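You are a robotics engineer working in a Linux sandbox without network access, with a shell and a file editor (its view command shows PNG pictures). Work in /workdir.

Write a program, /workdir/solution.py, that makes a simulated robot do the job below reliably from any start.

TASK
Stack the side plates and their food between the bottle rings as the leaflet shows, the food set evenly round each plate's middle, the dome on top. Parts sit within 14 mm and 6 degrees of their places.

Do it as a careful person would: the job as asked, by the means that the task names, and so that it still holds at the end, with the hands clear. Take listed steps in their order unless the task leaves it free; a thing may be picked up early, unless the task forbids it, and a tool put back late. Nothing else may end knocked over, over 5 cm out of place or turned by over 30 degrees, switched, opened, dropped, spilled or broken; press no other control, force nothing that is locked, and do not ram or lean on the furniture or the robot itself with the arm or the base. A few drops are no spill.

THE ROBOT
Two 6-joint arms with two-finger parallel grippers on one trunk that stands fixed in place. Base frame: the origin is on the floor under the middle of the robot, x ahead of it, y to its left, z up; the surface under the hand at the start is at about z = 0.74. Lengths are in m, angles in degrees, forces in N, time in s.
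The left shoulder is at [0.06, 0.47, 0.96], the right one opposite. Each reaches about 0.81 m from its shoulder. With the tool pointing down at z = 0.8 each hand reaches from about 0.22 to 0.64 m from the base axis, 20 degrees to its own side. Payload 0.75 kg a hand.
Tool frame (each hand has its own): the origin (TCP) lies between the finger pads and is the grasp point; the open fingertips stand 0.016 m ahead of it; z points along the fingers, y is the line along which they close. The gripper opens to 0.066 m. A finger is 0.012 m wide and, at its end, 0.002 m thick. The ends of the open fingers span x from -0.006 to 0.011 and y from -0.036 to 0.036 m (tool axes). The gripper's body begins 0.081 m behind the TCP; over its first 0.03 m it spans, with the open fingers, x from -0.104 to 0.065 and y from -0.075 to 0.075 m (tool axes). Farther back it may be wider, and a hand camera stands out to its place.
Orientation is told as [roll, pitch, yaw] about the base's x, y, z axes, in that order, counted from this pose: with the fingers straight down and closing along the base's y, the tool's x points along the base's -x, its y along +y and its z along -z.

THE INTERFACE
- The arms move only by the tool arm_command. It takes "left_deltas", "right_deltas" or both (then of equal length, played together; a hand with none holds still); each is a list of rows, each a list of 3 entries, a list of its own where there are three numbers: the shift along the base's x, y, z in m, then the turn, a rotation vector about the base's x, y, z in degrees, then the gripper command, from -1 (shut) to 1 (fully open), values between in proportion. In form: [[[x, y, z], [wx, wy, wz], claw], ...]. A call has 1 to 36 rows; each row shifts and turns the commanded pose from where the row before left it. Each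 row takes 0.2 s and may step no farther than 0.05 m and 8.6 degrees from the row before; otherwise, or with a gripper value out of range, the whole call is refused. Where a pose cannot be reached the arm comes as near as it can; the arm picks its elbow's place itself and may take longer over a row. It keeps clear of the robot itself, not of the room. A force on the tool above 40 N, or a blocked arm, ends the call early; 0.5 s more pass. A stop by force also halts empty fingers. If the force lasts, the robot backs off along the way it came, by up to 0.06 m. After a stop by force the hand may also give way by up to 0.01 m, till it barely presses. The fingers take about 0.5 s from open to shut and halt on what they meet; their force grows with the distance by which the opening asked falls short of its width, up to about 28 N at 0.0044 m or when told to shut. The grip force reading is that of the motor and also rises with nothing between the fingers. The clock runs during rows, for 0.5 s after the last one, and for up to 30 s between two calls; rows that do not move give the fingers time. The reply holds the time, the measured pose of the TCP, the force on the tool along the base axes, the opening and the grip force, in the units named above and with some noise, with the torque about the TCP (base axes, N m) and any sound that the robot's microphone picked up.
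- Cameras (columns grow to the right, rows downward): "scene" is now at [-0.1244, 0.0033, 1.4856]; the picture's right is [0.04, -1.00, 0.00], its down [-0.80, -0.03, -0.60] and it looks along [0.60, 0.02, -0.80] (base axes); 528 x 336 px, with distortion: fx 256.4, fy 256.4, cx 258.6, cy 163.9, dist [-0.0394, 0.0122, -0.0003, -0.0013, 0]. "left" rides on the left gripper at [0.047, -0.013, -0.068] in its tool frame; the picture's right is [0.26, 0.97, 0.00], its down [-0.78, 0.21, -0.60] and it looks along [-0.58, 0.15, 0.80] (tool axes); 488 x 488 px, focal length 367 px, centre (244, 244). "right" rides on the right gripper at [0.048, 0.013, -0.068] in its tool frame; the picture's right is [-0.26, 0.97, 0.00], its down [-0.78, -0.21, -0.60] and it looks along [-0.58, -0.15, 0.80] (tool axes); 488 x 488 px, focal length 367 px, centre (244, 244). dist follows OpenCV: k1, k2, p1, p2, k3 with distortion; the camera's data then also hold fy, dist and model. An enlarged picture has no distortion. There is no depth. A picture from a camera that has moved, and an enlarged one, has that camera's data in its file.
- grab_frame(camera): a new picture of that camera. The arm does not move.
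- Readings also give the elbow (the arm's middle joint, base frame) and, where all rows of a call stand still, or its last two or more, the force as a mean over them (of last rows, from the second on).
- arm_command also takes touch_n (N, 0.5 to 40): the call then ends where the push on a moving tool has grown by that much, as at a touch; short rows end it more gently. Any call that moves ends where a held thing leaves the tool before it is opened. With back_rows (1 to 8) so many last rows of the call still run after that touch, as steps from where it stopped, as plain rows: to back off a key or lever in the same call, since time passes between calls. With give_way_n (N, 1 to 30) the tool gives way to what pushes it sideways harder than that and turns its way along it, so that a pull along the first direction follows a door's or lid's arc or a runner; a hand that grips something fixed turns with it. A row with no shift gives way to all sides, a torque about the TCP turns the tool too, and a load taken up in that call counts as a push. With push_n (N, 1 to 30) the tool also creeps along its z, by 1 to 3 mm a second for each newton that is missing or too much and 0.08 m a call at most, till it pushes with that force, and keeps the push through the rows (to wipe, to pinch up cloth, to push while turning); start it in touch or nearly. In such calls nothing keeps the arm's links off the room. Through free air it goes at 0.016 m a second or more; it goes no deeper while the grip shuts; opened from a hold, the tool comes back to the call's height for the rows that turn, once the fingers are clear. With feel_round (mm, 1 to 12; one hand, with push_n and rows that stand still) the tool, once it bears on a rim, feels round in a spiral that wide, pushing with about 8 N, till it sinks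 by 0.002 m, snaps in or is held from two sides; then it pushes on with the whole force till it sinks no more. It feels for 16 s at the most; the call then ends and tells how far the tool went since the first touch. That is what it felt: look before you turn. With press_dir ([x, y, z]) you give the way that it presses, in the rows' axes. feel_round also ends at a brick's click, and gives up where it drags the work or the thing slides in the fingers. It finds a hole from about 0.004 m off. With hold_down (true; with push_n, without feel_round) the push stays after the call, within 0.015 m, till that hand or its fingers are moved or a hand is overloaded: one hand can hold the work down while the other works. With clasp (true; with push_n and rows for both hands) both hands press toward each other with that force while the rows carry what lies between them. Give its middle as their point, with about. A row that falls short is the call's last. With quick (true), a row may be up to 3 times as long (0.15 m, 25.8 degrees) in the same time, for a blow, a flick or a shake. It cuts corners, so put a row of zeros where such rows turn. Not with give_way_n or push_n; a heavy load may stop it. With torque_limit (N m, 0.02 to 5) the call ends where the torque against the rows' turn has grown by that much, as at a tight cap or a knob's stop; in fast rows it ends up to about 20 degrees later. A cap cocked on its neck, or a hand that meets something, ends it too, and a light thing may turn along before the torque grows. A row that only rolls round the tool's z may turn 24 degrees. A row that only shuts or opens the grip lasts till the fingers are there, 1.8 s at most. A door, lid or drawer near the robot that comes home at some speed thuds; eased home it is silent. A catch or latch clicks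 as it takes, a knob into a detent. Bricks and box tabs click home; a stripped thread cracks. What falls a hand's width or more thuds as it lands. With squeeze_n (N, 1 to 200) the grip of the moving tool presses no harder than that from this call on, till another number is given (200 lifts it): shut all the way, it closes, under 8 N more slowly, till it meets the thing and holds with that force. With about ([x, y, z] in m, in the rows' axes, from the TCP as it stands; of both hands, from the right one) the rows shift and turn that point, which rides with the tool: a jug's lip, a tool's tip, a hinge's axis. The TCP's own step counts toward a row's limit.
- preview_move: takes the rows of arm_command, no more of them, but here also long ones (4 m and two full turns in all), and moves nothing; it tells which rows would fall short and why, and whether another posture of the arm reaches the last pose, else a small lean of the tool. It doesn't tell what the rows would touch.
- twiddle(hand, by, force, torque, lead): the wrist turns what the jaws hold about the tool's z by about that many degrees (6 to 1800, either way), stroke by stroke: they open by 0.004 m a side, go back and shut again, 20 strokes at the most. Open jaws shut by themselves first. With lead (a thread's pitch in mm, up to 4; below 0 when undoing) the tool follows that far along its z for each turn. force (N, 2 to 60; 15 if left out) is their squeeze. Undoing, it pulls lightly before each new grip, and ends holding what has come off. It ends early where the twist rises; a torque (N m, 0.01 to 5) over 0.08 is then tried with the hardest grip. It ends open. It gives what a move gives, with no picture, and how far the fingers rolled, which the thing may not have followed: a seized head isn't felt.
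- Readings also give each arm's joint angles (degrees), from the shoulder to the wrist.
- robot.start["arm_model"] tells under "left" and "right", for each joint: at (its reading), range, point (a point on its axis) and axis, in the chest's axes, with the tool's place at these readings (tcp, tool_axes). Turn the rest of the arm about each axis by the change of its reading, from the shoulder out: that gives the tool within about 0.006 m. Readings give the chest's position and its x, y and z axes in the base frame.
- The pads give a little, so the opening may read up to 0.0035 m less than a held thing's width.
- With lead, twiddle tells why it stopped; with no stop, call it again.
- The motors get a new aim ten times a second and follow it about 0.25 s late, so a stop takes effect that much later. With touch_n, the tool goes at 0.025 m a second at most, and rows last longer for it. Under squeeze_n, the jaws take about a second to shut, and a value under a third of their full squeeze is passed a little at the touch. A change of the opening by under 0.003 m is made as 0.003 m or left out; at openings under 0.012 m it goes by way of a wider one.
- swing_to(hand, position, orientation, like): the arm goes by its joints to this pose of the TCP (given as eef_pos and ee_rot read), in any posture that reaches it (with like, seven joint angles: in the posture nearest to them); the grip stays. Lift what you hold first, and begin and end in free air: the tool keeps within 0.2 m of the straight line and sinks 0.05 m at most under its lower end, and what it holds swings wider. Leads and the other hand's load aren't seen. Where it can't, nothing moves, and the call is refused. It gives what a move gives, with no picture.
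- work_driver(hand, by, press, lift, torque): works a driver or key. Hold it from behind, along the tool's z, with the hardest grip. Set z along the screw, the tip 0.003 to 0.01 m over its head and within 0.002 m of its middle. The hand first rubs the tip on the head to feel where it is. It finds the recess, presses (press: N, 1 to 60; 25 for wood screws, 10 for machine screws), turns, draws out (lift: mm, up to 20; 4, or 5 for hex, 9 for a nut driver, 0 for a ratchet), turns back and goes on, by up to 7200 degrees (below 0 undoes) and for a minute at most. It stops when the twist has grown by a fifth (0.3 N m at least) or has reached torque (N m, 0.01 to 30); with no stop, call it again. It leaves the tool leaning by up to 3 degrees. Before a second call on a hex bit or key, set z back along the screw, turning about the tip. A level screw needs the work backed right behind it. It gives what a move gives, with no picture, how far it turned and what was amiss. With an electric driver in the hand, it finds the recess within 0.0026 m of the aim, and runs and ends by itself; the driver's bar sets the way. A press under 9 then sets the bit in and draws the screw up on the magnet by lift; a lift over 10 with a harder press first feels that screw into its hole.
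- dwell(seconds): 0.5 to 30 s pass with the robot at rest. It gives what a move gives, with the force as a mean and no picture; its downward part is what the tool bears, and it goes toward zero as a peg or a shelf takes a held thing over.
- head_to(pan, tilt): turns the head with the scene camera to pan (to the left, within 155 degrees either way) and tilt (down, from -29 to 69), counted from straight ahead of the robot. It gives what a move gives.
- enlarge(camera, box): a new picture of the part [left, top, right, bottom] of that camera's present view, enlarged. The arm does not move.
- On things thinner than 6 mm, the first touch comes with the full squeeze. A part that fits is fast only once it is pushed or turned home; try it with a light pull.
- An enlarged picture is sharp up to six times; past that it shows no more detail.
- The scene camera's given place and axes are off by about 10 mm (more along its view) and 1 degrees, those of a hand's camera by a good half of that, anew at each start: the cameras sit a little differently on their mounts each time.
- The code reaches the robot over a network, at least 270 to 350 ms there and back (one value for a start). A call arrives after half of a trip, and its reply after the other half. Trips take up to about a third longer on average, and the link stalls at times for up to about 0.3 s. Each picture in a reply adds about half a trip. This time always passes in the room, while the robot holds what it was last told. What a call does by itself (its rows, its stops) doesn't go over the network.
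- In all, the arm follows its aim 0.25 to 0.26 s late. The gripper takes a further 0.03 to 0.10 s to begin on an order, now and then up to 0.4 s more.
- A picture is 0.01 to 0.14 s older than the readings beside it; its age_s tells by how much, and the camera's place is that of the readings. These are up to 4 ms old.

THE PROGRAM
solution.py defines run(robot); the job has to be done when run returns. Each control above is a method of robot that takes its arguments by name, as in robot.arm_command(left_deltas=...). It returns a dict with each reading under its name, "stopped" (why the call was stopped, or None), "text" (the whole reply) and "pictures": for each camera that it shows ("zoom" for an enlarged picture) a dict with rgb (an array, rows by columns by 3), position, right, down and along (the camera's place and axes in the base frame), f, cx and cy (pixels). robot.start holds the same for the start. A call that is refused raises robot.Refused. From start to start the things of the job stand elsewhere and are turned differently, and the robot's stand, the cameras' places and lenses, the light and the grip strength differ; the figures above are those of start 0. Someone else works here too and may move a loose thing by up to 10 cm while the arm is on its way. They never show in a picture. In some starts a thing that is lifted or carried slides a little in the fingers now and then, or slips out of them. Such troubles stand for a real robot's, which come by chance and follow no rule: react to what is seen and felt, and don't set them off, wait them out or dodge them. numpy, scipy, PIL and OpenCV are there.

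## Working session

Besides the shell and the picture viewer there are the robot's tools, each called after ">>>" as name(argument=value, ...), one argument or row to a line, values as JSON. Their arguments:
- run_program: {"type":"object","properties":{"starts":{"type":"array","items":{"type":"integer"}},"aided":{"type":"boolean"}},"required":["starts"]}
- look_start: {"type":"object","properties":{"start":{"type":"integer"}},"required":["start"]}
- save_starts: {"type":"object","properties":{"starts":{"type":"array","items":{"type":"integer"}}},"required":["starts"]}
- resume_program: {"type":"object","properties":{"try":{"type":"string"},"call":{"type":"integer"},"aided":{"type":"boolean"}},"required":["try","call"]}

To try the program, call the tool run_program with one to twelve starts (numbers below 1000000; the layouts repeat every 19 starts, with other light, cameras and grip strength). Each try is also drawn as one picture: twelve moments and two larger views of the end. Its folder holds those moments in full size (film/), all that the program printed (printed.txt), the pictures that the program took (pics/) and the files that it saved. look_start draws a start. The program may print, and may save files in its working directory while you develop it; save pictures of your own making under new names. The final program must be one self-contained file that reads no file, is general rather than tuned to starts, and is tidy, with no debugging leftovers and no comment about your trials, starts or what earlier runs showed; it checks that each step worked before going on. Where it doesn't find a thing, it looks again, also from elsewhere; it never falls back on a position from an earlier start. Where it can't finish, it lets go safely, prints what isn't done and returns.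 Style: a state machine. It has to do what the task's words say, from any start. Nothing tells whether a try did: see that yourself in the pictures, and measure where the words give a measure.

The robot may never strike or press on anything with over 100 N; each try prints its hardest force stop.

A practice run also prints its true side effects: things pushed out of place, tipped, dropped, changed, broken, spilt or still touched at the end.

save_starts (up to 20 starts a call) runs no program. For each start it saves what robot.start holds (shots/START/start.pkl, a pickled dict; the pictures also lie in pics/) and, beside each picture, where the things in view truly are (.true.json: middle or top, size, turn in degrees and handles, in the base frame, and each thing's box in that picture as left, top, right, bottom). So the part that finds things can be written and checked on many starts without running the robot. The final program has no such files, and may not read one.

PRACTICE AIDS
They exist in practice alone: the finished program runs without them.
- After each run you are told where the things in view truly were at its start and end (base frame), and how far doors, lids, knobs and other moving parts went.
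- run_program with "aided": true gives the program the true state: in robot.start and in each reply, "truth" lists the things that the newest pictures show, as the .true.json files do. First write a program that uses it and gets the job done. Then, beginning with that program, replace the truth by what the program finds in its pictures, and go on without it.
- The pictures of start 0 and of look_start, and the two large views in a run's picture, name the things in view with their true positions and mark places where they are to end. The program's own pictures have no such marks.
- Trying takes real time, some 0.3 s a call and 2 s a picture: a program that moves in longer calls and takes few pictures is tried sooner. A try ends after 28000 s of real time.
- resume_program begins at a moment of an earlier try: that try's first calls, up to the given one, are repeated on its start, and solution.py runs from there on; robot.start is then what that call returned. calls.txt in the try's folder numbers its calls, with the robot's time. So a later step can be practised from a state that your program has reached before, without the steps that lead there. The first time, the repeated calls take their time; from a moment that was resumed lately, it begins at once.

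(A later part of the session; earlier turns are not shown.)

View /workdir/v/m247.png

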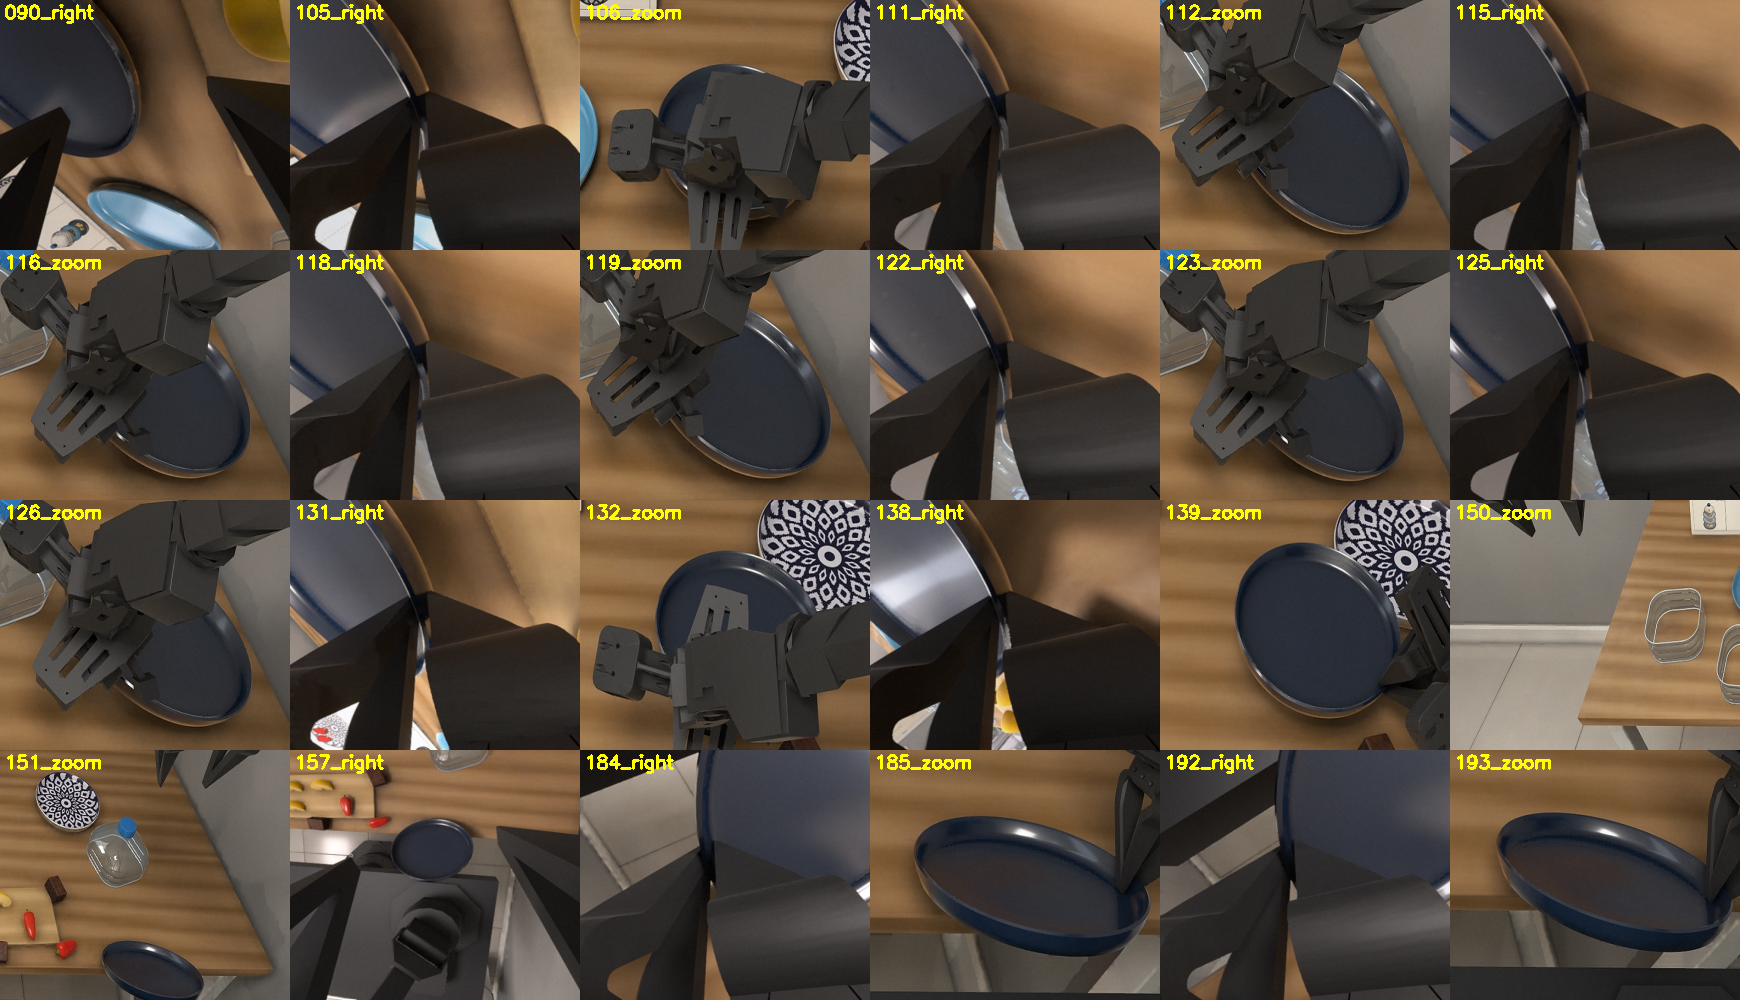

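```bash
cd /workdir && cat src/p8* 
```

```text
# ---------------------------------------------------------------- planning grasps

PAD = np.array([2.6, 0, 7.7]) * MM
LEANS = (0, 12, -12, 23, -23, 33, -33)
PICK_SPARES = {16 * MM: 0.0, 10 * MM: 1.0, 6 * MM: 3.0}
RELEASE_SPARES = {12 * MM: 0.0, 8 * MM: 0.3, 5 * MM: 1.0}
HOVER = 0.05
RELAY_COST = 2.5
PLATE_WALL = 3.8 * MM
DROOP = 2.7 * DEG / MM
SEATED = np.r_[0.4 * MM, 0.3 * MM, 0.3 * MM, 0.2 * DEG, 0.5 * DEG, 0.4 * DEG]
PINCHED = np.r_[1 * MM, 0.3 * MM, 1.5 * MM, 1.5 * DEG, 1.5 * DEG, 0.6 * DEG]
SLIDING = np.r_[2 * MM, 0.3 * MM, 2 * MM, 0.2 * DEG, 4 * DEG, 0.6 * DEG]


def holds_for(grips, leans=LEANS):
    """The tool's pose, the width and the cost for each of these grips at each lean.

    A grip is (fingertips' middle in mm, yaw of the closing line from y, roll, width in mm, cost).
    """
    holds = []
    for (tips, yaw, roll, width, cost), lean in itertools.product(grips, np.array(leans) * DEG):
        upright = pose(np.array(tips) * MM, rotation(yaw * DEG * Z) @ DOWN) @ turn(roll * DEG * X)
        pad = backed(upright, 8 * MM * np.cos(lean) + 6 * MM * abs(np.sin(lean))) @ turn(lean * Y)
        holds += [(pad @ turn(flip * Z) @ pose(-PAD), width * MM, cost + (lean / (30 * DEG)) ** 2)
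                  for flip in (0, np.pi)]
    return holds


@dataclass
class Handling:
    """How a kind of thing is held, and by what `turns` and `rolls` its pose may differ."""
    holds: list
    squeeze: float
    pace: float
    turns: int
    rolls: tuple = (0,)

    def __post_init__(self):
        self.tools, self.widths, self.costs = map(np.array, zip(*self.holds))
        alike = list(itertools.product(np.arange(self.turns) * 2 * np.pi / self.turns,
                                       np.array(self.rolls) * DEG))
        self.alike = np.array([turn(yaw * Z) @ turn(roll * X) for yaw, roll in alike])
        self.alike_costs = np.array([(np.sin(roll) / 0.5) ** 2 for _, roll in alike])


HANDLING = {
    **dict.fromkeys(PLATES, Handling(
        holds_for([((0, 87.2, -4.2), 0, 25, 3.8, 0), ((0, 88.5, -1.5), 0, 25, 3.8, 3)], (0,))
        + holds_for([((0, 87.2, -4.2), 0, 25, 3.8, 9)], (20, -20, 35, -35)),
        200, STEADY, 36)),
    RING: Handling(holds_for([((0, 64.3, 6), 0, 0, 2, 0)], LEANS + (46, -46)),
                   200, BRISK, 4, rolls=(0, 180)),
    DOME: Handling(holds_for([((0, 0, 37), yaw, 0, 41, 0) for yaw in range(0, 90, 15)],
                             LEANS + (50, -50, 82, -82)), 14, STEADY, 4),
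    APPLE: Handling(holds_for([((0, -0.5, -10), 0, 6, 28, 0), ((0, 0, -6), 0, 10, 27, 2.5),
                               ((0, -5, -11), 90, 0, 56, 4), ((0, 0.3, -2), 0, 0, 23, 7)]),
                    6, BRISK, 1),
    BROWNIE: Handling(holds_for([((0, 0, z), yaw, 0, width, cost)
                                 for yaw, width in ((90, 45), (0, 34))
                                 for z, cost in ((-6, 0), (0, 1))]), 3.5, BRISK, 2),
    PEPPER: Handling(holds_for([((6, 0, z), 0, 0, 27, cost)
                                for z, cost in ((-6.5, 0), (-2.5, 1.5), (0.5, 4))]),
                     6, BRISK, 1, rolls=(0, 15, -15, 30, -30)),
}


def tipping_axis(thing):
    """The level axis about which a piece has toppled, or along which it lies."""
    topple = topple_of(thing.shape, thing.pose)
    return unit(thing.pose[:3, :3] @ (topple if topple.any() else X) * [1, 1, 0])


def pinches(thing):
    """Level holds on a piece as it lies, wherever its sides stand opposite each other."""
    skin = (thing.skin(2) - thing.centre) / MM
    floor = skin[:, 2].min() + 2
    axis, grips = tipping_axis(thing), []
    for yaw in np.arctan2(axis[1], axis[0]) / DEG + np.arange(0, 180, 15):
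        local = skin[skin[:, 2] > floor] @ rotation(yaw * DEG * Z)
        width = np.ptp(local[:, 1])
        near = local[local[:, 1] < local[:, 1].min() + 1.2, None]
        far = local[local[:, 1] > local[:, 1].max() - 1.2]
        skew = np.linalg.norm((near - far)[..., ::2], axis=-1)
        middle = rotation(yaw * DEG * Z) @ ((near + far) / 2)[skew < skew.min() + 2].mean(0)
        if width < 59 and skew.min() < 0.3 * width:
            for depth in (11, 6):
                tips = np.r_[middle[:2], max(middle[2] - depth, floor)]
                shallow = 0.3 * (11 - middle[2] + tips[2])
                grips.append((tips, yaw, 0, width, 5 + (6 * skew.min() / width) ** 2 + shallow))
    level = inverse(thing.pose) @ pose(thing.centre)
    return [(level @ hold, width, cost)
            for hold, width, cost in holds_for(grips, (0, 20, -20, 36, -36, 48, -48))]


def is_askew(thing):
    return thing.shape in FOOD and tilt(thing.pose) > 10 * DEG


def handling_of(thing):
    handling = HANDLING[thing.shape]
    return replace(handling, holds=handling.holds + pinches(thing)) if is_askew(thing) else handling


@dataclass
class Transfer:
    """One thing's way from where it lies to a goal, in one hand."""
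    cost: float
    arm: Arm
    thing: Thing
    start: np.ndarray
    hold: np.ndarray
    width: float
    opening: float
    goal: np.ndarray
    droop: float = 0.0
    rescues: int = 0

    def is_held(self):
        return 0.6 * self.width - 0.3 * MM < self.arm.opening < self.width + 7 * MM

    def allow_for_droop(self):
        """A plate that sags in the grip pries the fingers open."""
        droop = DROOP * max(self.arm.opening - PLATE_WALL, 0)
        spin = (self.droop - droop) * np.sign(inverse(self.hold)[1, 3]) * X
        self.hold, self.droop = self.hold @ pose(PAD) @ turn(spin) @ pose(-PAD), droop

    def load(self):
        """Points of the held thing in the tool's frame."""
        return apply(inverse(self.hold), self.thing.shape.skin[::3])


def fit_in_hand(shape, tool, hold, squash, views):
    """The pose of a held thing: near that of its hold, unless it has plainly slid in the fingers.

    `squash` is the share of its width that the thing keeps in the grip.
    """
    pad, gripped = tool @ pose(PAD), pose(-PAD) @ inverse(hold)
    squeezed = inverse(gripped) @ np.diag([1, squash, 1, 1]) @ gripped
    if shape in PLATES:
        return fitted(shape, pad @ gripped, views, PINCHED, 7 * MM, pad).pose
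    best = fitted(shape, pad @ gripped @ squeezed, views, SEATED, 4 * MM, pad)
    bar = max(best.score + 0.15, 0.65)
    for along, down, swing in itertools.product((0, -0.008, 0.008), (0, 0.008), (0, -15, 15)):
        if bar < 0.9:
            start = pad @ pose(along * X + down * Z) @ turn(swing * DEG * Y) @ gripped @ squeezed
            fit = fitted(shape, start, views, SLIDING, 5 * MM, pad)
            if fit.score > bar and fit.visible > 0.3:
                best, bar = fit, fit.score
    return best.pose @ inverse(squeezed)


def strain(arm, tools):
    """How awkward each tool pose, and the way off it, is for the arm; infinite out of reach."""
    cost = (np.arccos(np.clip(-tools[:, 2, 2], -1, 1)) / (30 * DEG)) ** 2
    for poses in (tools, raised(tools, 0.04), backed(tools, HOVER)):
        joints = arm.joints_for(poses)
        room = np.minimum(joints - JOINT_LOW, JOINT_HIGH - joints)
        cost += np.where(room > 0, np.exp(-np.abs(room) / (8 * DEG)), np.inf).sum(1)
    for failed in arm.failed_grasps:
        cost += 2 * (np.abs((tools - failed) * [0.1, 0.1, 0.1, 1]).max((1, 2)) < 0.012)
    return cost


def crowding(tools, openings, ground):
    """How closely the hand is hemmed in at each pose and opening; infinite where it collides."""
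    hand = apply(tools, np.vstack([HAND_SKIN, HAND_SKIN[::3] - HOVER * Z]))
    outward = tools[:, None, :3, 1] * openings[:, None, None] / 2
    fingers = np.hstack([apply(tools, FINGER_SKIN * [1, side, 1]) + side * outward
                         for side in (1, -1)])
    cost, near = np.zeros(len(tools)), np.arange(len(tools))
    for margin, price in ((8 * MM, 0.4), (4 * MM, 1.0), (2 * MM, 3.0), (0, np.inf)):
        near = near[(ground.gap(fingers[near], margin) < 0)
                    | (ground.gap(hand[near], 12 * MM + 3 * margin) < 5 * MM)]
        cost[near] += price
    return cost


def rate_holds(arm, handling, frame, ground, spares, so_far):
    """For each hold on a thing at this pose: its least cost, the thing's pose and the opening.

    The cost includes what the hold has cost `so_far`.
    """
    frames, count = frame @ handling.alike, len(handling.holds)
    tools = (frames[:, None] @ handling.tools).reshape(-1, 4, 4)
    cost = strain(arm, tools) + np.add.outer(handling.alike_costs, so_far).ravel()
    cost += 0.1 * np.nan_to_num(np.abs(arm.joints_for(tools) - arm.joints).max(1))
    openings = np.add.outer(list(spares), np.tile(handling.widths, len(frames)))
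    openings = np.minimum(openings, FULL_OPENING)
    cost = np.add.outer(list(spares.values()), cost)
    for row, opening in zip(cost, openings):
        reached = np.isfinite(row)
        row[reached] += crowding(tools[reached], opening[reached], ground)
    cost, openings = cost.reshape(-1, count), openings.reshape(-1, count)
    best, each = cost.argmin(0), np.arange(count)
    return cost[best, each], frames[best % len(frames)], openings[best, each]


class Pickup:
    """The ways in which one arm can take a thing from where it lies."""

    def __init__(self, arm, thing, ground):
        self.arm, self.thing, self.ground = arm, thing, ground
        self.handling = handling_of(thing)
        self.costs, self.starts, self.openings = rate_holds(
            arm, self.handling, thing.pose, ground, PICK_SPARES, self.handling.costs)

    def rate(self, frame, spares, so_far):
        return rate_holds(self.arm, self.handling, frame, self.ground, spares, so_far)[0]

    def spots(self, keep_clear, axes, *others):
        shoulders = [pickup.arm.shoulder for pickup in (self, *others)]
        return free_spots(self.thing.shape, self.ground, keep_clear, shoulders, axes)

    def transfer(self, goal):
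        """The best of them for taking it straight to the goal."""
        costs = self.rate(goal, RELEASE_SPARES, self.costs)
        best = costs.argmin()
        return Transfer(costs[best], self.arm, self.thing, self.starts[best],
                        self.handling.tools[best], self.handling.widths[best],
                        self.openings[best], goal)


def room_on_table(ground):
    """For each cell of the map, how far the bare table reaches round it."""
    bare = (np.abs(ground.grown[0] - TABLE_Z) < MM).astype(np.uint8)
    near_edge = cv2.dilate((ground.grown[0] == FLOOR).astype(np.uint8), np.ones((35, 35), np.uint8))
    return cv2.distanceTransform(bare & (1 - near_edge), cv2.DIST_L2, 5) * CELL


def free_spots(shape, ground, keep_clear, shoulders, axes=np.eye(3)):
    """Poses on the bare table, well away from the points to keep clear, near these shoulders."""
    places = cell_centres()[::4, ::4]
    room = room_on_table(ground)[::4, ::4] - shape.radius
    for point in keep_clear:
        room = np.minimum(room, np.linalg.norm(places - point[:2], axis=-1) - 0.13 - shape.radius)
    reaches = np.array([np.linalg.norm(places - shoulder[:2], axis=-1) for shoulder in shoulders])
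    cost = 0.7 * np.maximum(0.035 - room, 0) + np.abs(reaches - 0.45).max(0)
    cost[room < 8 * MM] = np.inf
    spots = []
    while len(spots) < 6 and np.isfinite(cost.min()):
        spots.append(places[np.unravel_index(cost.argmin(), cost.shape)])
        cost[np.linalg.norm(places - spots[-1], axis=-1) < 0.04] = np.inf
    yaws = np.arange(8 if shape.symmetry else 1) * np.pi / 4
    return [laid(shape, spot, rotation(yaw * Z) @ axes, TABLE_Z) for spot in spots for yaw in yaws]


def cheapest(plans):
    return min((plan for plan in plans if plan and np.isfinite(plan.cost)),
               key=lambda plan: plan.cost, default=None)


def plan_aside(pickups, keep_clear, axes):
    """The best transfer to a free spot on the table, with these axes at any yaw."""
    return cheapest(pickup.transfer(spot) for pickup in pickups if np.isfinite(pickup.costs.min())
                    for spot in pickup.spots(keep_clear, axes))


def plan_toward(goals, keep_clear, axes):
    """The best first transfer toward a goal: straight, or by way of a free spot on the table.

    `goals` lists the poses that will do for each pickup; `axes` are those at the free spot.
    """
    plans = [pickup.transfer(goal) for pickup in goals for goal in goals[pickup]]
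    for second in filter(goals.get, goals):
        ends = np.min([second.rate(goal, RELEASE_SPARES, second.handling.costs + RELAY_COST)
                       for goal in goals[second]], 0)
        for first in goals:
            if first.costs.min() + ends.min() < min(plan.cost for plan in plans):
                for spot in first.spots(keep_clear, axes, second):
                    plans.append(first.transfer(spot))
                    plans[-1].cost = second.rate(spot, PICK_SPARES, plans[-1].cost + ends).min()
    return cheapest(plans)


def tipped_up(thing):
    """The axes of a toppled piece when tipped back so far that it drops on its next face."""
    axis, axes = tipping_axis(thing), thing.pose[:3, :3]
    topple = np.arctan2(np.cross(Z, axes[:, 2]) @ axis, axes[2, 2]) % (2 * np.pi)
    whole = np.linalg.norm(topple_of(thing.shape, thing.pose))
    rest = whole * (0.6 if whole > 170 * DEG else 0.3)
    return rotation((rest - topple) * axis) @ axes


def plan_move(arms, thing, goal, ground, keep_clear):
    """The best first transfer of a thing toward its goal; without one it is only set aside."""
    pickups = [Pickup(arm, thing, ground) for arm in arms]
    level, as_it_lies = np.eye(3), thing.pose[:3, :3]
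    if is_toppled(thing):
        goals = {pickup: pickup.spots(keep_clear, tipped_up(thing)) for pickup in pickups}
        plan = plan_toward(goals, keep_clear, as_it_lies)
    elif goal is None:
        plan = plan_aside(pickups, keep_clear, level)
    else:
        plan = plan_toward(dict.fromkeys(pickups, [goal]), keep_clear, level)
    if plan is None and is_askew(thing):
        return plan_aside(pickups, keep_clear, as_it_lies)
    return plan


def choose_site(arms, things, table):
    """Where to build: well within one arm's reach, with room all round, and near the food."""
    places = cell_centres()[::4, ::4]
    others = [thing for thing in things if thing.shape is not NAVY]
    food = np.array([thing.centre[:2] for thing in things if thing.shape in FOOD])
    room = room_on_table(table.bearing(others))[::4, ::4] - NAVY.radius
    wall = cv2.distanceTransform(np.uint8(table.grown[0] < WALL), cv2.DIST_L2, 5)[::4, ::4] * CELL
    to_food = np.linalg.norm(places[..., None, :] - food, axis=-1)
    reach = np.min([np.linalg.norm(places - arm.shoulder[:2], axis=-1) for arm in arms], 0)
    cost = (to_food.mean(-1) + (np.maximum(0.06 - room, 0) / 0.04) ** 2
            + (np.maximum(0.19 - wall, 0) / 0.05) ** 2
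            + (np.maximum(0.23 - to_food.min(-1), 0) / 0.05) ** 2
            + (np.maximum(np.abs(reach - 0.44) - 0.04, 0) / 0.05) ** 2)
    cost[(room < 8 * MM) | (reach > 0.56)] = np.inf
    if not np.isfinite(cost.min()):
        return next(thing.centre[:2] for thing in things if thing.shape is NAVY)
    return places[np.unravel_index(cost.argmin(), cost.shape)]
```

```bash
cd /workdir && cat src/p6* src/p2*
```

```text
# ---------------------------------------------------------------- moving and looking

class Mishap(Exception):
    """A step did not go as planned; the message says how."""


ROWS_PER_CALL, ROW_SHIFT, ROW_TURN = 36, 0.045, 8
BRISK, STEADY, SLOW = 0.028, 0.018, 0.008
PLAY_REVERSAL = 0.3 * DEG
BEARING_FORCE = 7.0
HAND_SKIN = np.vstack([loft([block[0] * [1, 0.02, 1]] + block, 10 * MM) for block in GRIPPER_BODY])
FINGER_SKIN = np.vstack([loft(FINGERTIP, 3 * MM), loft(FINGER_ROOT, 7 * MM)])


def tool_skin(opening):
    return np.vstack([HAND_SKIN] + both_fingers(FINGER_SKIN, opening))


def raised(tools, height):
    tools = tools.copy()
    tools[..., 2, 3] += height
    return tools


def backed(tool, length):
    return tool @ pose(-length * Z)


def within_limits(arm, joints):
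    """Whether the angles are all in range, or hardly farther out of it than the arm is now."""
    low, high = np.minimum(JOINT_LOW, arm.joints), np.maximum(JOINT_HIGH, arm.joints)
    return ((joints > low - 3 * DEG) & (joints < high + 3 * DEG)).all()


def line(start, end):
    twist = twist_between(start, end)
    return np.array([nudged(start, share * twist) for share in np.linspace(0, 1, 9)])


def in_reach(arm, tools):
    """The tool poses, drawn toward the shoulder as far as the arm needs to reach them."""
    wrist = tools[:, :3, 3] - WRIST_TO_TCP * tools[:, :3, 2] - arm.shoulder
    most = np.sqrt(np.maximum(0.599 ** 2 - wrist[:, 2] ** 2, 0.01))
    excess = np.maximum(np.linalg.norm(wrist[:, :2], axis=1) - most, 0)
    tools = tools.copy()
    tools[:, :2, 3] -= unit(wrist[:, :2]) * excess[:, None]
    return tools


def swing(arm, goal, bulge):
    """Tool poses from here to the goal, round the shoulder, with the least tipping."""
    start, share = arm.tool, np.linspace(0, 1, 41)
    change = arm.joints_for(goal) - arm.joints
    spin = change[0] - change[5]
    whole = goal[:3, :3] @ start[:3, :3].T
    spin += wrapped(np.arctan2(whole[1, 0] - whole[0, 1], whole[0, 0] + whole[1, 1]) - spin)
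    tip = Rotation.from_matrix(rotation(-spin * Z) @ whole).as_rotvec()
    wrists = np.array([backed(tool, WRIST_TO_TCP)[:3, 3] - arm.shoulder for tool in (start, goal)])
    radius, bearing, height = (np.interp(share, [0, 1], ends) for ends in (
        np.hypot(wrists[:, 0], wrists[:, 1]), np.arctan2(wrists[:, 1], wrists[:, 0]), wrists[:, 2]))
    radius += bulge * np.sin(np.pi * share)
    wrists = arm.shoulder + np.c_[radius * np.cos(bearing), radius * np.sin(bearing), height]
    return np.array([backed(pose(wrist, rotation(s * spin * Z) @ rotation(s * tip) @ start[:3, :3]),
                            -WRIST_TO_TCP) for wrist, s in zip(wrists, share)])


def arch(arm, level, ground, skin, margin):
    """The poses lifted as far as these points of the tool's frame need, and a price for it.

    The first poses may be too near to a wall, as long as they come no nearer.
    """
    run = np.r_[0, np.cumsum(np.linalg.norm(np.diff(level[:, :3, 3], axis=0), axis=1) + 2 * MM)]
    tools, lift = in_reach(arm, level), np.zeros(len(level))
    for _ in range(3):
        points = apply(tools, skin)
        heights = ground.height(points, margin)
        walled = (heights == WALL).sum(1)
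        leaving = np.logical_and.accumulate((walled > 0) & (walled < 1.1 * walled[0] + 3))
        heights[(heights == WALL) & leaving[:, None]] = TABLE_Z
        need = lift + max(margin, 15 * MM) - (points[..., 2] - heights).min(1)
        lift = np.maximum(lift, (need - 0.8 * np.abs(run[:, None] - run)).max(1))
        tools = in_reach(arm, raised(level, np.minimum(lift, 0.3)))
    brink = ~ground.on_table(tools[:, :3, 3] - 0.04 * X)
    price = lift.mean() + 0.02 * leaving.sum() + 0.1 * brink.mean()
    return tools, price if lift.max() < 0.3 else np.inf


def route(arm, goal, ground, skin, margins=(24 * MM, 12 * MM, 4 * MM)):
    """A low path to the goal on which these points of the tool's frame clear the ground."""
    if not within_limits(arm, arm.joints_for(goal)):
        return None
    ways = [(0.2 * abs(bulge), swing(arm, goal, bulge)) for bulge in (0, -0.06, 0.06, -0.13)]
    by_joints = np.linspace(arm.joints, arm.joints_for(goal), 41)
    ways.append((0.3, np.array([arm.tool_at(joints) for joints in by_joints])))
    for margin in margins:
        options = []
        for surcharge, way in ways:
            tools, price = arch(arm, way, ground, skin, margin)
            path = np.vstack([line(arm.tool, tools[0]), tools, line(tools[-1], goal)])
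            joints = arm.joints_for(path)
            if (np.isfinite(price) and within_limits(arm, joints[9:])
                    and np.abs(np.diff(joints, axis=0)).max() < 30 * DEG):
                options.append((price + surcharge, path))
        if options:
            return min(options, key=lambda option: option[0])[1]
    return None


class Body:
    """The robot's controls, in terms of true poses."""

    def __init__(self, robot):
        self.robot = robot
        self.head = Head()
        self.arms = [Arm('left', 1), Arm('right', -1)]
        self.overview = None
        self.calibrated = False
        self.read(robot.start)
        for arm in self.arms:
            arm.aim = arm.reading(arm.joints)
            arm.mount = inverse(arm.aim) @ camera_pose(robot.start['pictures'][arm.name])

    def read(self, reply):
        for arm in self.arms:
            axes = Rotation.from_euler('xyz', reply[arm.name + '_ee_rot'], degrees=True)
            rounded = np.delete(reply[arm.name + '_joint angles'], 2) * DEG
            arm.joints = rounded * [-arm.side, 1, 1, -arm.side, 1, -arm.side]
            arm.refine(pose(reply[arm.name + '_eef_pos'], axes.as_matrix() @ DOWN))
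            arm.opening = reply[arm.name + '_width']
            arm.upward_force = reply[arm.name + '_ft_force'][2]
        return reply

    def send(self, arm, aims, **options):
        """Commands these poses row by row, and then a row of rest."""
        rows = []
        for aim in aims:
            twist = twist_between(arm.aim, aim)
            shift, spin = twist[:3], twist[3:] / DEG
            count = 1 + int(max(np.linalg.norm(shift) / ROW_SHIFT, np.linalg.norm(spin) / ROW_TURN))
            rows += [[(shift / count).tolist(), (spin / count).tolist(), arm.claw]] * count
            arm.aim = aim
        rows.append([[0, 0, 0], [0, 0, 0], arm.claw])
        for part in np.array_split(np.arange(len(rows)), -(-len(rows) // ROWS_PER_CALL)):
            deltas = {arm.name + '_deltas': [rows[index] for index in part]}
            reply = self.read(self.robot.arm_command(**deltas, **options))
            shortfalls = [f'{key}: {reply[key]}' for key in reply if 'out of reach' in key]
            if reply['stopped'] or shortfalls:
                arm.aim, arm.play, arm.in_step = arm.reading(arm.joints), np.zeros(6), False
                raise Mishap(reply['stopped'] or shortfalls[0])

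    def take_step(self, arm):
        """Sets the commanded pose outright: the rows only tell how it changes. For free air."""
        joints = arm.joints * [-arm.side, 1, 1, -arm.side, 1, -arm.side]
        arm.aim, arm.play, arm.sag = arm.reading(arm.joints), np.zeros(6), np.zeros(6)
        angles = Rotation.from_matrix(arm.aim[:3, :3] @ DOWN).as_euler('xyz', degrees=True)
        self.read(self.robot.swing_to(hand=arm.name, position=arm.aim[:3, 3].tolist(),
                                      orientation=angles.tolist(),
                                      like=np.insert(joints / DEG, 2, 0).tolist()))
        arm.in_step = True

    def follow(self, arm, tools, pace, free=True):
        """Moves through true tool poses, making up for the joints' play and sag.

        `pace` is the longest step of a row. The sag is learnt anew from moves that end `free`.
        """
        path = np.vstack([arm.joints, arm.joints_for(tools)[1:]])
        if not np.isfinite(path).all():
            raise Mishap(f'a pose is out of the {arm.name} hand\'s reach')
        steps = np.maximum(np.linalg.norm(np.diff(tools[:, :3, 3], axis=0), axis=1) / pace,
                           np.abs(np.diff(path, axis=0)).max(1) / (4 * pace))
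        run = np.r_[0, np.cumsum(steps + 1e-6)]
        share = np.linspace(0, 1, int(1.5 * run[-1]) + 2)
        path = np.column_stack([np.interp(share ** 2 * (3 - 2 * share) * run[-1], run, joint)
                                for joint in path.T])
        commands = []
        for before, joints in zip(path[:-1], path[1:]):
            arm.play = np.clip(arm.play + 2 * (joints - before) / PLAY_REVERSAL, -1, 1)
            commands.append(joints + arm.sag + arm.play * JOINT_PLAY)
        self.send(arm, [arm.reading(joints) for joints in commands])
        if free:
            arm.sag = np.clip(arm.sag + path[-1] - arm.joints, -4 * DEG, 4 * DEG)

    def slide(self, arm, goal, pace=SLOW, free=True):
        self.follow(arm, line(arm.tool, goal), pace, free)

    def travel(self, arm, goal, ground, load=np.zeros((0, 3)), pace=BRISK, **options):
        """Goes to a pose over the ground; `load` is a held thing's points in the tool's frame."""
        path = route(arm, goal, ground, np.vstack([tool_skin(arm.opening), load]), **options)
        if path is None:
            raise Mishap(f'the {arm.name} hand has no clear path')
        self.follow(arm, path, pace)

    def tour(self, arm, tools, ground, **options):
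        """The hand camera's views from those of these poses to which a wide path leads."""
        for tool in tools:
            path = route(arm, tool, ground, tool_skin(arm.opening), (0.06, 0.035))
            if path is not None:
                self.follow(arm, path, BRISK)
                yield self.hand_view(arm, **options)

    def settle(self, arm, goal, tolerance):
        """Closes in on a pose in free air."""
        for attempt in range(5):
            if deviation(arm.tool, goal) > tolerance * (1 + attempt / 5):
                self.slide(arm, goal)
        if deviation(arm.tool, goal) > tolerance + 6 * MM:
            raise Mishap(f'the {arm.name} hand does not get to its pose')

    def descend(self, arm, goal):
        """Goes down to a pose among things, and eases off from one that it comes to bear on.

        The joints' friction alone can leave the hand well short, so a block takes some force, too.
        """
        sag, pressed = arm.sag, 0.0
        for attempt in range(5):
            self.slide(arm, goal)
            short = arm.tool[2, 3] - goal[2, 3]
            bearing = arm.upward_force > BEARING_FORCE
            pressed += short if bearing else min(short, 4 * MM)
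            if pressed > 7 * MM or (attempt and bearing):
                arm.sag = sag
                self.slide(arm, raised(arm.tool, MM), free=False)
                if short > 7 * MM:
                    raise Mishap(f'something is in the way of the {arm.name} hand')
                return
            if deviation(arm.tool, goal) < 1.2 * MM * (1 + attempt / 4):
                return

    def grip(self, arm, opening, **options):
        arm.claw = float(np.clip(2 * opening / FULL_OPENING - 1, -1, 1))
        self.send(arm, [arm.aim], **options)

    def hide_arms(self, view, margin):
        for arm in self.arms:
            for block in arm.blocks()[4:8] if arm is view.rig else arm.blocks():
                view.cover(view.clear, block, 0, margin)
        return view

    def hand_view(self, arm, margin=3):
        picture = self.robot.grab_frame(camera=arm.name)['pictures'][arm.name]
        arm.refine(camera_pose(picture) @ inverse(arm.mount))
        return self.hide_arms(View(picture, arm, arm.joints), margin)

    def enlarged(self, box):
        reply = self.robot.enlarge(camera='scene', box=[int(edge) for edge in box])
        return reply['pictures']['zoom']

    def face_table(self, pan, tilt_down):
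        """Turns the head, and takes a picture of all that it sees."""
        self.robot.head_to(pan=pan, tilt=tilt_down)
        rows, columns = self.robot.start['pictures']['scene']['rgb'].shape[:2]
        self.overview = self.enlarged([0, 0, columns, rows])

    def scene_picture(self, points):
        """An enlarged picture of the scene camera round these points."""
        whole = View(self.overview, self.head)
        size = np.array(whole.clear.shape[::-1])
        pixels = whole.project(points)
        low, high = pixels.min(0).clip(0, size), pixels.max(0).clip(0, size)
        half = min(0.5, max(1 / 12, ((high - low + 16) / size).max() / 2)) * size
        middle = np.clip((low + high) / 2, half, size - half)
        return self.enlarged(np.r_[middle - half, middle + half])

    def scene_view(self, points):
        return self.hide_arms(View(self.scene_picture(points), self.head), 3)


# ---------------------------------------------------------------- the robot's model

TRUNK_CORNER = np.array([0.19, 0.62, 0.87])
SHOULDER = np.array([0.06, 0.47, 0.96])
UPPER_ARM = np.array([0.0596, 0.0, 0.3])
FOREARM = 0.3
WRIST_TO_TCP = 0.1997
FULL_OPENING = 0.066
JOINT_LOW = np.array([-170, -100, 20, -170, 8, -172]) * DEG
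JOINT_HIGH = np.array([170, 67, 165, 170, 122, 172]) * DEG
JOINT_PLAY = np.array([0.25, 0.65, 0.25, 0.05, 0.05, 0.25]) * DEG


def slab(z, x_from, x_to, y_from, y_to):
    corners = [(x_from, y_from), (x_to, y_from), (x_to, y_to), (x_from, y_to), (x_from, y_from)]
    return np.array([(x, y, z) for x, y in corners]) * MM


FINGERTIP = [slab(16, -4, 9, 0, 2.5), slab(0, -9, 12.5, 0, 8), slab(-20, -15, 17, 0, 17)]
FINGER_ROOT = [FINGERTIP[-1], slab(-52, -27, 32, 0, 29), slab(-75, -27, 32, 0, 29)]
GRIPPER_BODY = [[slab(-75, -24, 32, -75, 75), slab(-105, -24, 32, -75, 75)],
                [slab(-68, 44, 66, -28, 28), slab(-100, 30, 66, -28, 28)],
                [slab(-95, -104, -20, -28, 28), slab(-148, -104, -20, -28, 28)],
                [slab(-105, -40, 40, -45, 45), slab(-235, -40, 40, -45, 45)]]


def both_fingers(points, opening):
    outward = points + Y * opening / 2
    return [outward, outward * [1, -1, 1]]


class Head:
    """The scene camera, with the error of the pose that it reports."""

    SPREAD = np.r_[[8 * MM] * 3, [0.8 * DEG] * 3]

    def __init__(self):
        self.offset = np.zeros(6)

    def camera(self, view):
        return nudged(view.told, self.offset)

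    def jacobian(self, view):
        return twist_about(view.told[:3, 3])


class Arm:
    """One arm: its kinematics, and the errors between its readings and where it truly is."""

    JOINTS, BASE, MOUNT = slice(0, 6), slice(6, 12), slice(12, 18)
    SPREAD = np.r_[[1.5 * DEG] * 6, [4 * MM] * 3, [0.5 * DEG] * 3,
                   5 * MM, 4 * MM, 7 * MM, [0.6 * DEG] * 3]

    def __init__(self, name, side):
        self.name = name
        self.side = side
        self.shoulder = SHOULDER * [1, side, 1]
        self.offset = np.zeros(18)
        self.joints = None
        self.opening = FULL_OPENING
        self.upward_force = 0.0
        self.mount = None
        self.claw = 1.0
        self.aim = None
        self.in_step = False
        self.sag = np.zeros(6)
        self.play = np.zeros(6)
        self.failed_grasps = []

    def chain(self, joints):
        """Points on the joints' axes, those axes, and the tool's pose, as the robot reckons."""
        frame, points, axes = pose(self.shoulder), [], []
        links = [0 * Z, UPPER_ARM, FOREARM * Z, 0 * Z, 0 * Z, WRIST_TO_TCP * Z]
        for angle, axis, link in zip(joints, [Z, Y, Y, Z, Y, Z], links):
            points.append(frame[:3, 3])
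            axes.append(frame[:3, :3] @ axis)
            frame = frame @ turn(angle * axis) @ pose(link)
        return np.array(points), np.array(axes), frame

    def reading(self, joints):
        return self.chain(joints)[2]

    def solve(self, tools):
        """Joint angles for one or many tool poses as the robot reckons; NaN out of reach."""
        wrist = tools[..., :3, 3] - WRIST_TO_TCP * tools[..., :3, 2] - self.shoulder
        pan = np.arctan2(wrist[..., 1], wrist[..., 0])
        upper, crook = np.linalg.norm(UPPER_ARM), np.arctan2(UPPER_ARM[0], UPPER_ARM[2])
        cosine = ((wrist ** 2).sum(-1) - upper ** 2 - FOREARM ** 2) / (2 * upper * FOREARM)
        bend = np.arccos(np.where(np.abs(cosine) < 1, cosine, np.nan))
        lift = (np.arctan2(np.hypot(wrist[..., 0], wrist[..., 1]), wrist[..., 2])
                - np.arctan2(FOREARM * np.sin(bend), upper + FOREARM * np.cos(bend)))
        slope = lift + bend
        ahead = np.stack([np.sin(slope) * np.cos(pan), np.sin(slope) * np.sin(pan),
                          np.cos(slope)], -1)
        aside = np.stack([-np.sin(pan), np.cos(pan), 0 * pan], -1)
        hand = np.stack([np.cross(aside, ahead), aside, ahead], -2) @ tools[..., :3, :3]
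        return np.stack([pan, lift - crook, bend + crook,
                         np.arctan2(hand[..., 1, 2], hand[..., 0, 2]),
                         np.arccos(np.clip(hand[..., 2, 2], -1, 1)),
                         np.arctan2(hand[..., 2, 1], -hand[..., 2, 0])], -1)

    def refine(self, reading):
        """Makes the joint readings finer by the tool's pose as the robot reckons it."""
        joints = self.solve(reading)
        if np.abs(joints - self.joints).max() < 2 * DEG:
            self.joints = joints

    def base_error(self):
        return nudged(pose(self.shoulder), self.offset[self.BASE]) @ pose(-self.shoulder)

    def tool_at(self, joints):
        """Where the tool truly is at these joint readings."""
        return self.base_error() @ self.reading(joints + self.offset[self.JOINTS])

    @property
    def tool(self):
        return self.tool_at(self.joints)

    def joints_for(self, tools):
        """The joint readings at which the tool truly has these poses."""
        return self.solve(inverse(self.base_error()) @ tools) - self.offset[self.JOINTS]

    def camera(self, view):
        """The hand camera's true pose; in the tool's frame for a view without joint angles."""
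        mounted = nudged(view.told, self.offset[self.MOUNT])
        return mounted if view.joints is None else self.tool_at(view.joints) @ mounted

    def slope(self, joints, mount):
        """How the hand's camera moves with each of the offsets."""
        columns, tool = np.zeros((6, 18)), np.eye(4)
        if joints is not None:
            points, axes, tool = self.chain(joints + self.offset[self.JOINTS])
            columns[:, self.JOINTS] = np.c_[np.cross(points, axes), axes].T
            columns[:, self.BASE] = twist_about(self.shoulder)
        columns[:, self.MOUNT] = twist_about((tool @ mount)[:3, 3], tool[:3, :3])
        return columns

    def jacobian(self, view):
        return self.slope(view.joints, view.told)

    def blocks(self):
        """Convex sets of points that together enclose the arm as it stands."""
        parts = [np.vstack(part) for part in GRIPPER_BODY]
        parts += both_fingers(np.vstack(FINGERTIP + FINGER_ROOT[:2]), self.opening)
        parts += both_fingers(np.vstack(FINGER_ROOT[1:]), self.opening)
        tool = self.tool
        shoulder, elbow, wrist = self.chain(self.joints)[0][1:4]
        upper_axes = rotation(self.joints[0] * Z) @ rotation(self.joints[1] * Y)
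        crook = shoulder + upper_axes @ (UPPER_ARM * Z)
        ball = unit(np.array(list(itertools.product((-1, 0, 1), repeat=3))))
        links = [np.vstack([start + radius * ball, end + radius * ball]) for start, end, radius
                 in [(shoulder, crook, 0.035), (crook, elbow, 0.04), (elbow, wrist, 0.06)]]
        return [apply(tool, part) for part in parts] + links
```

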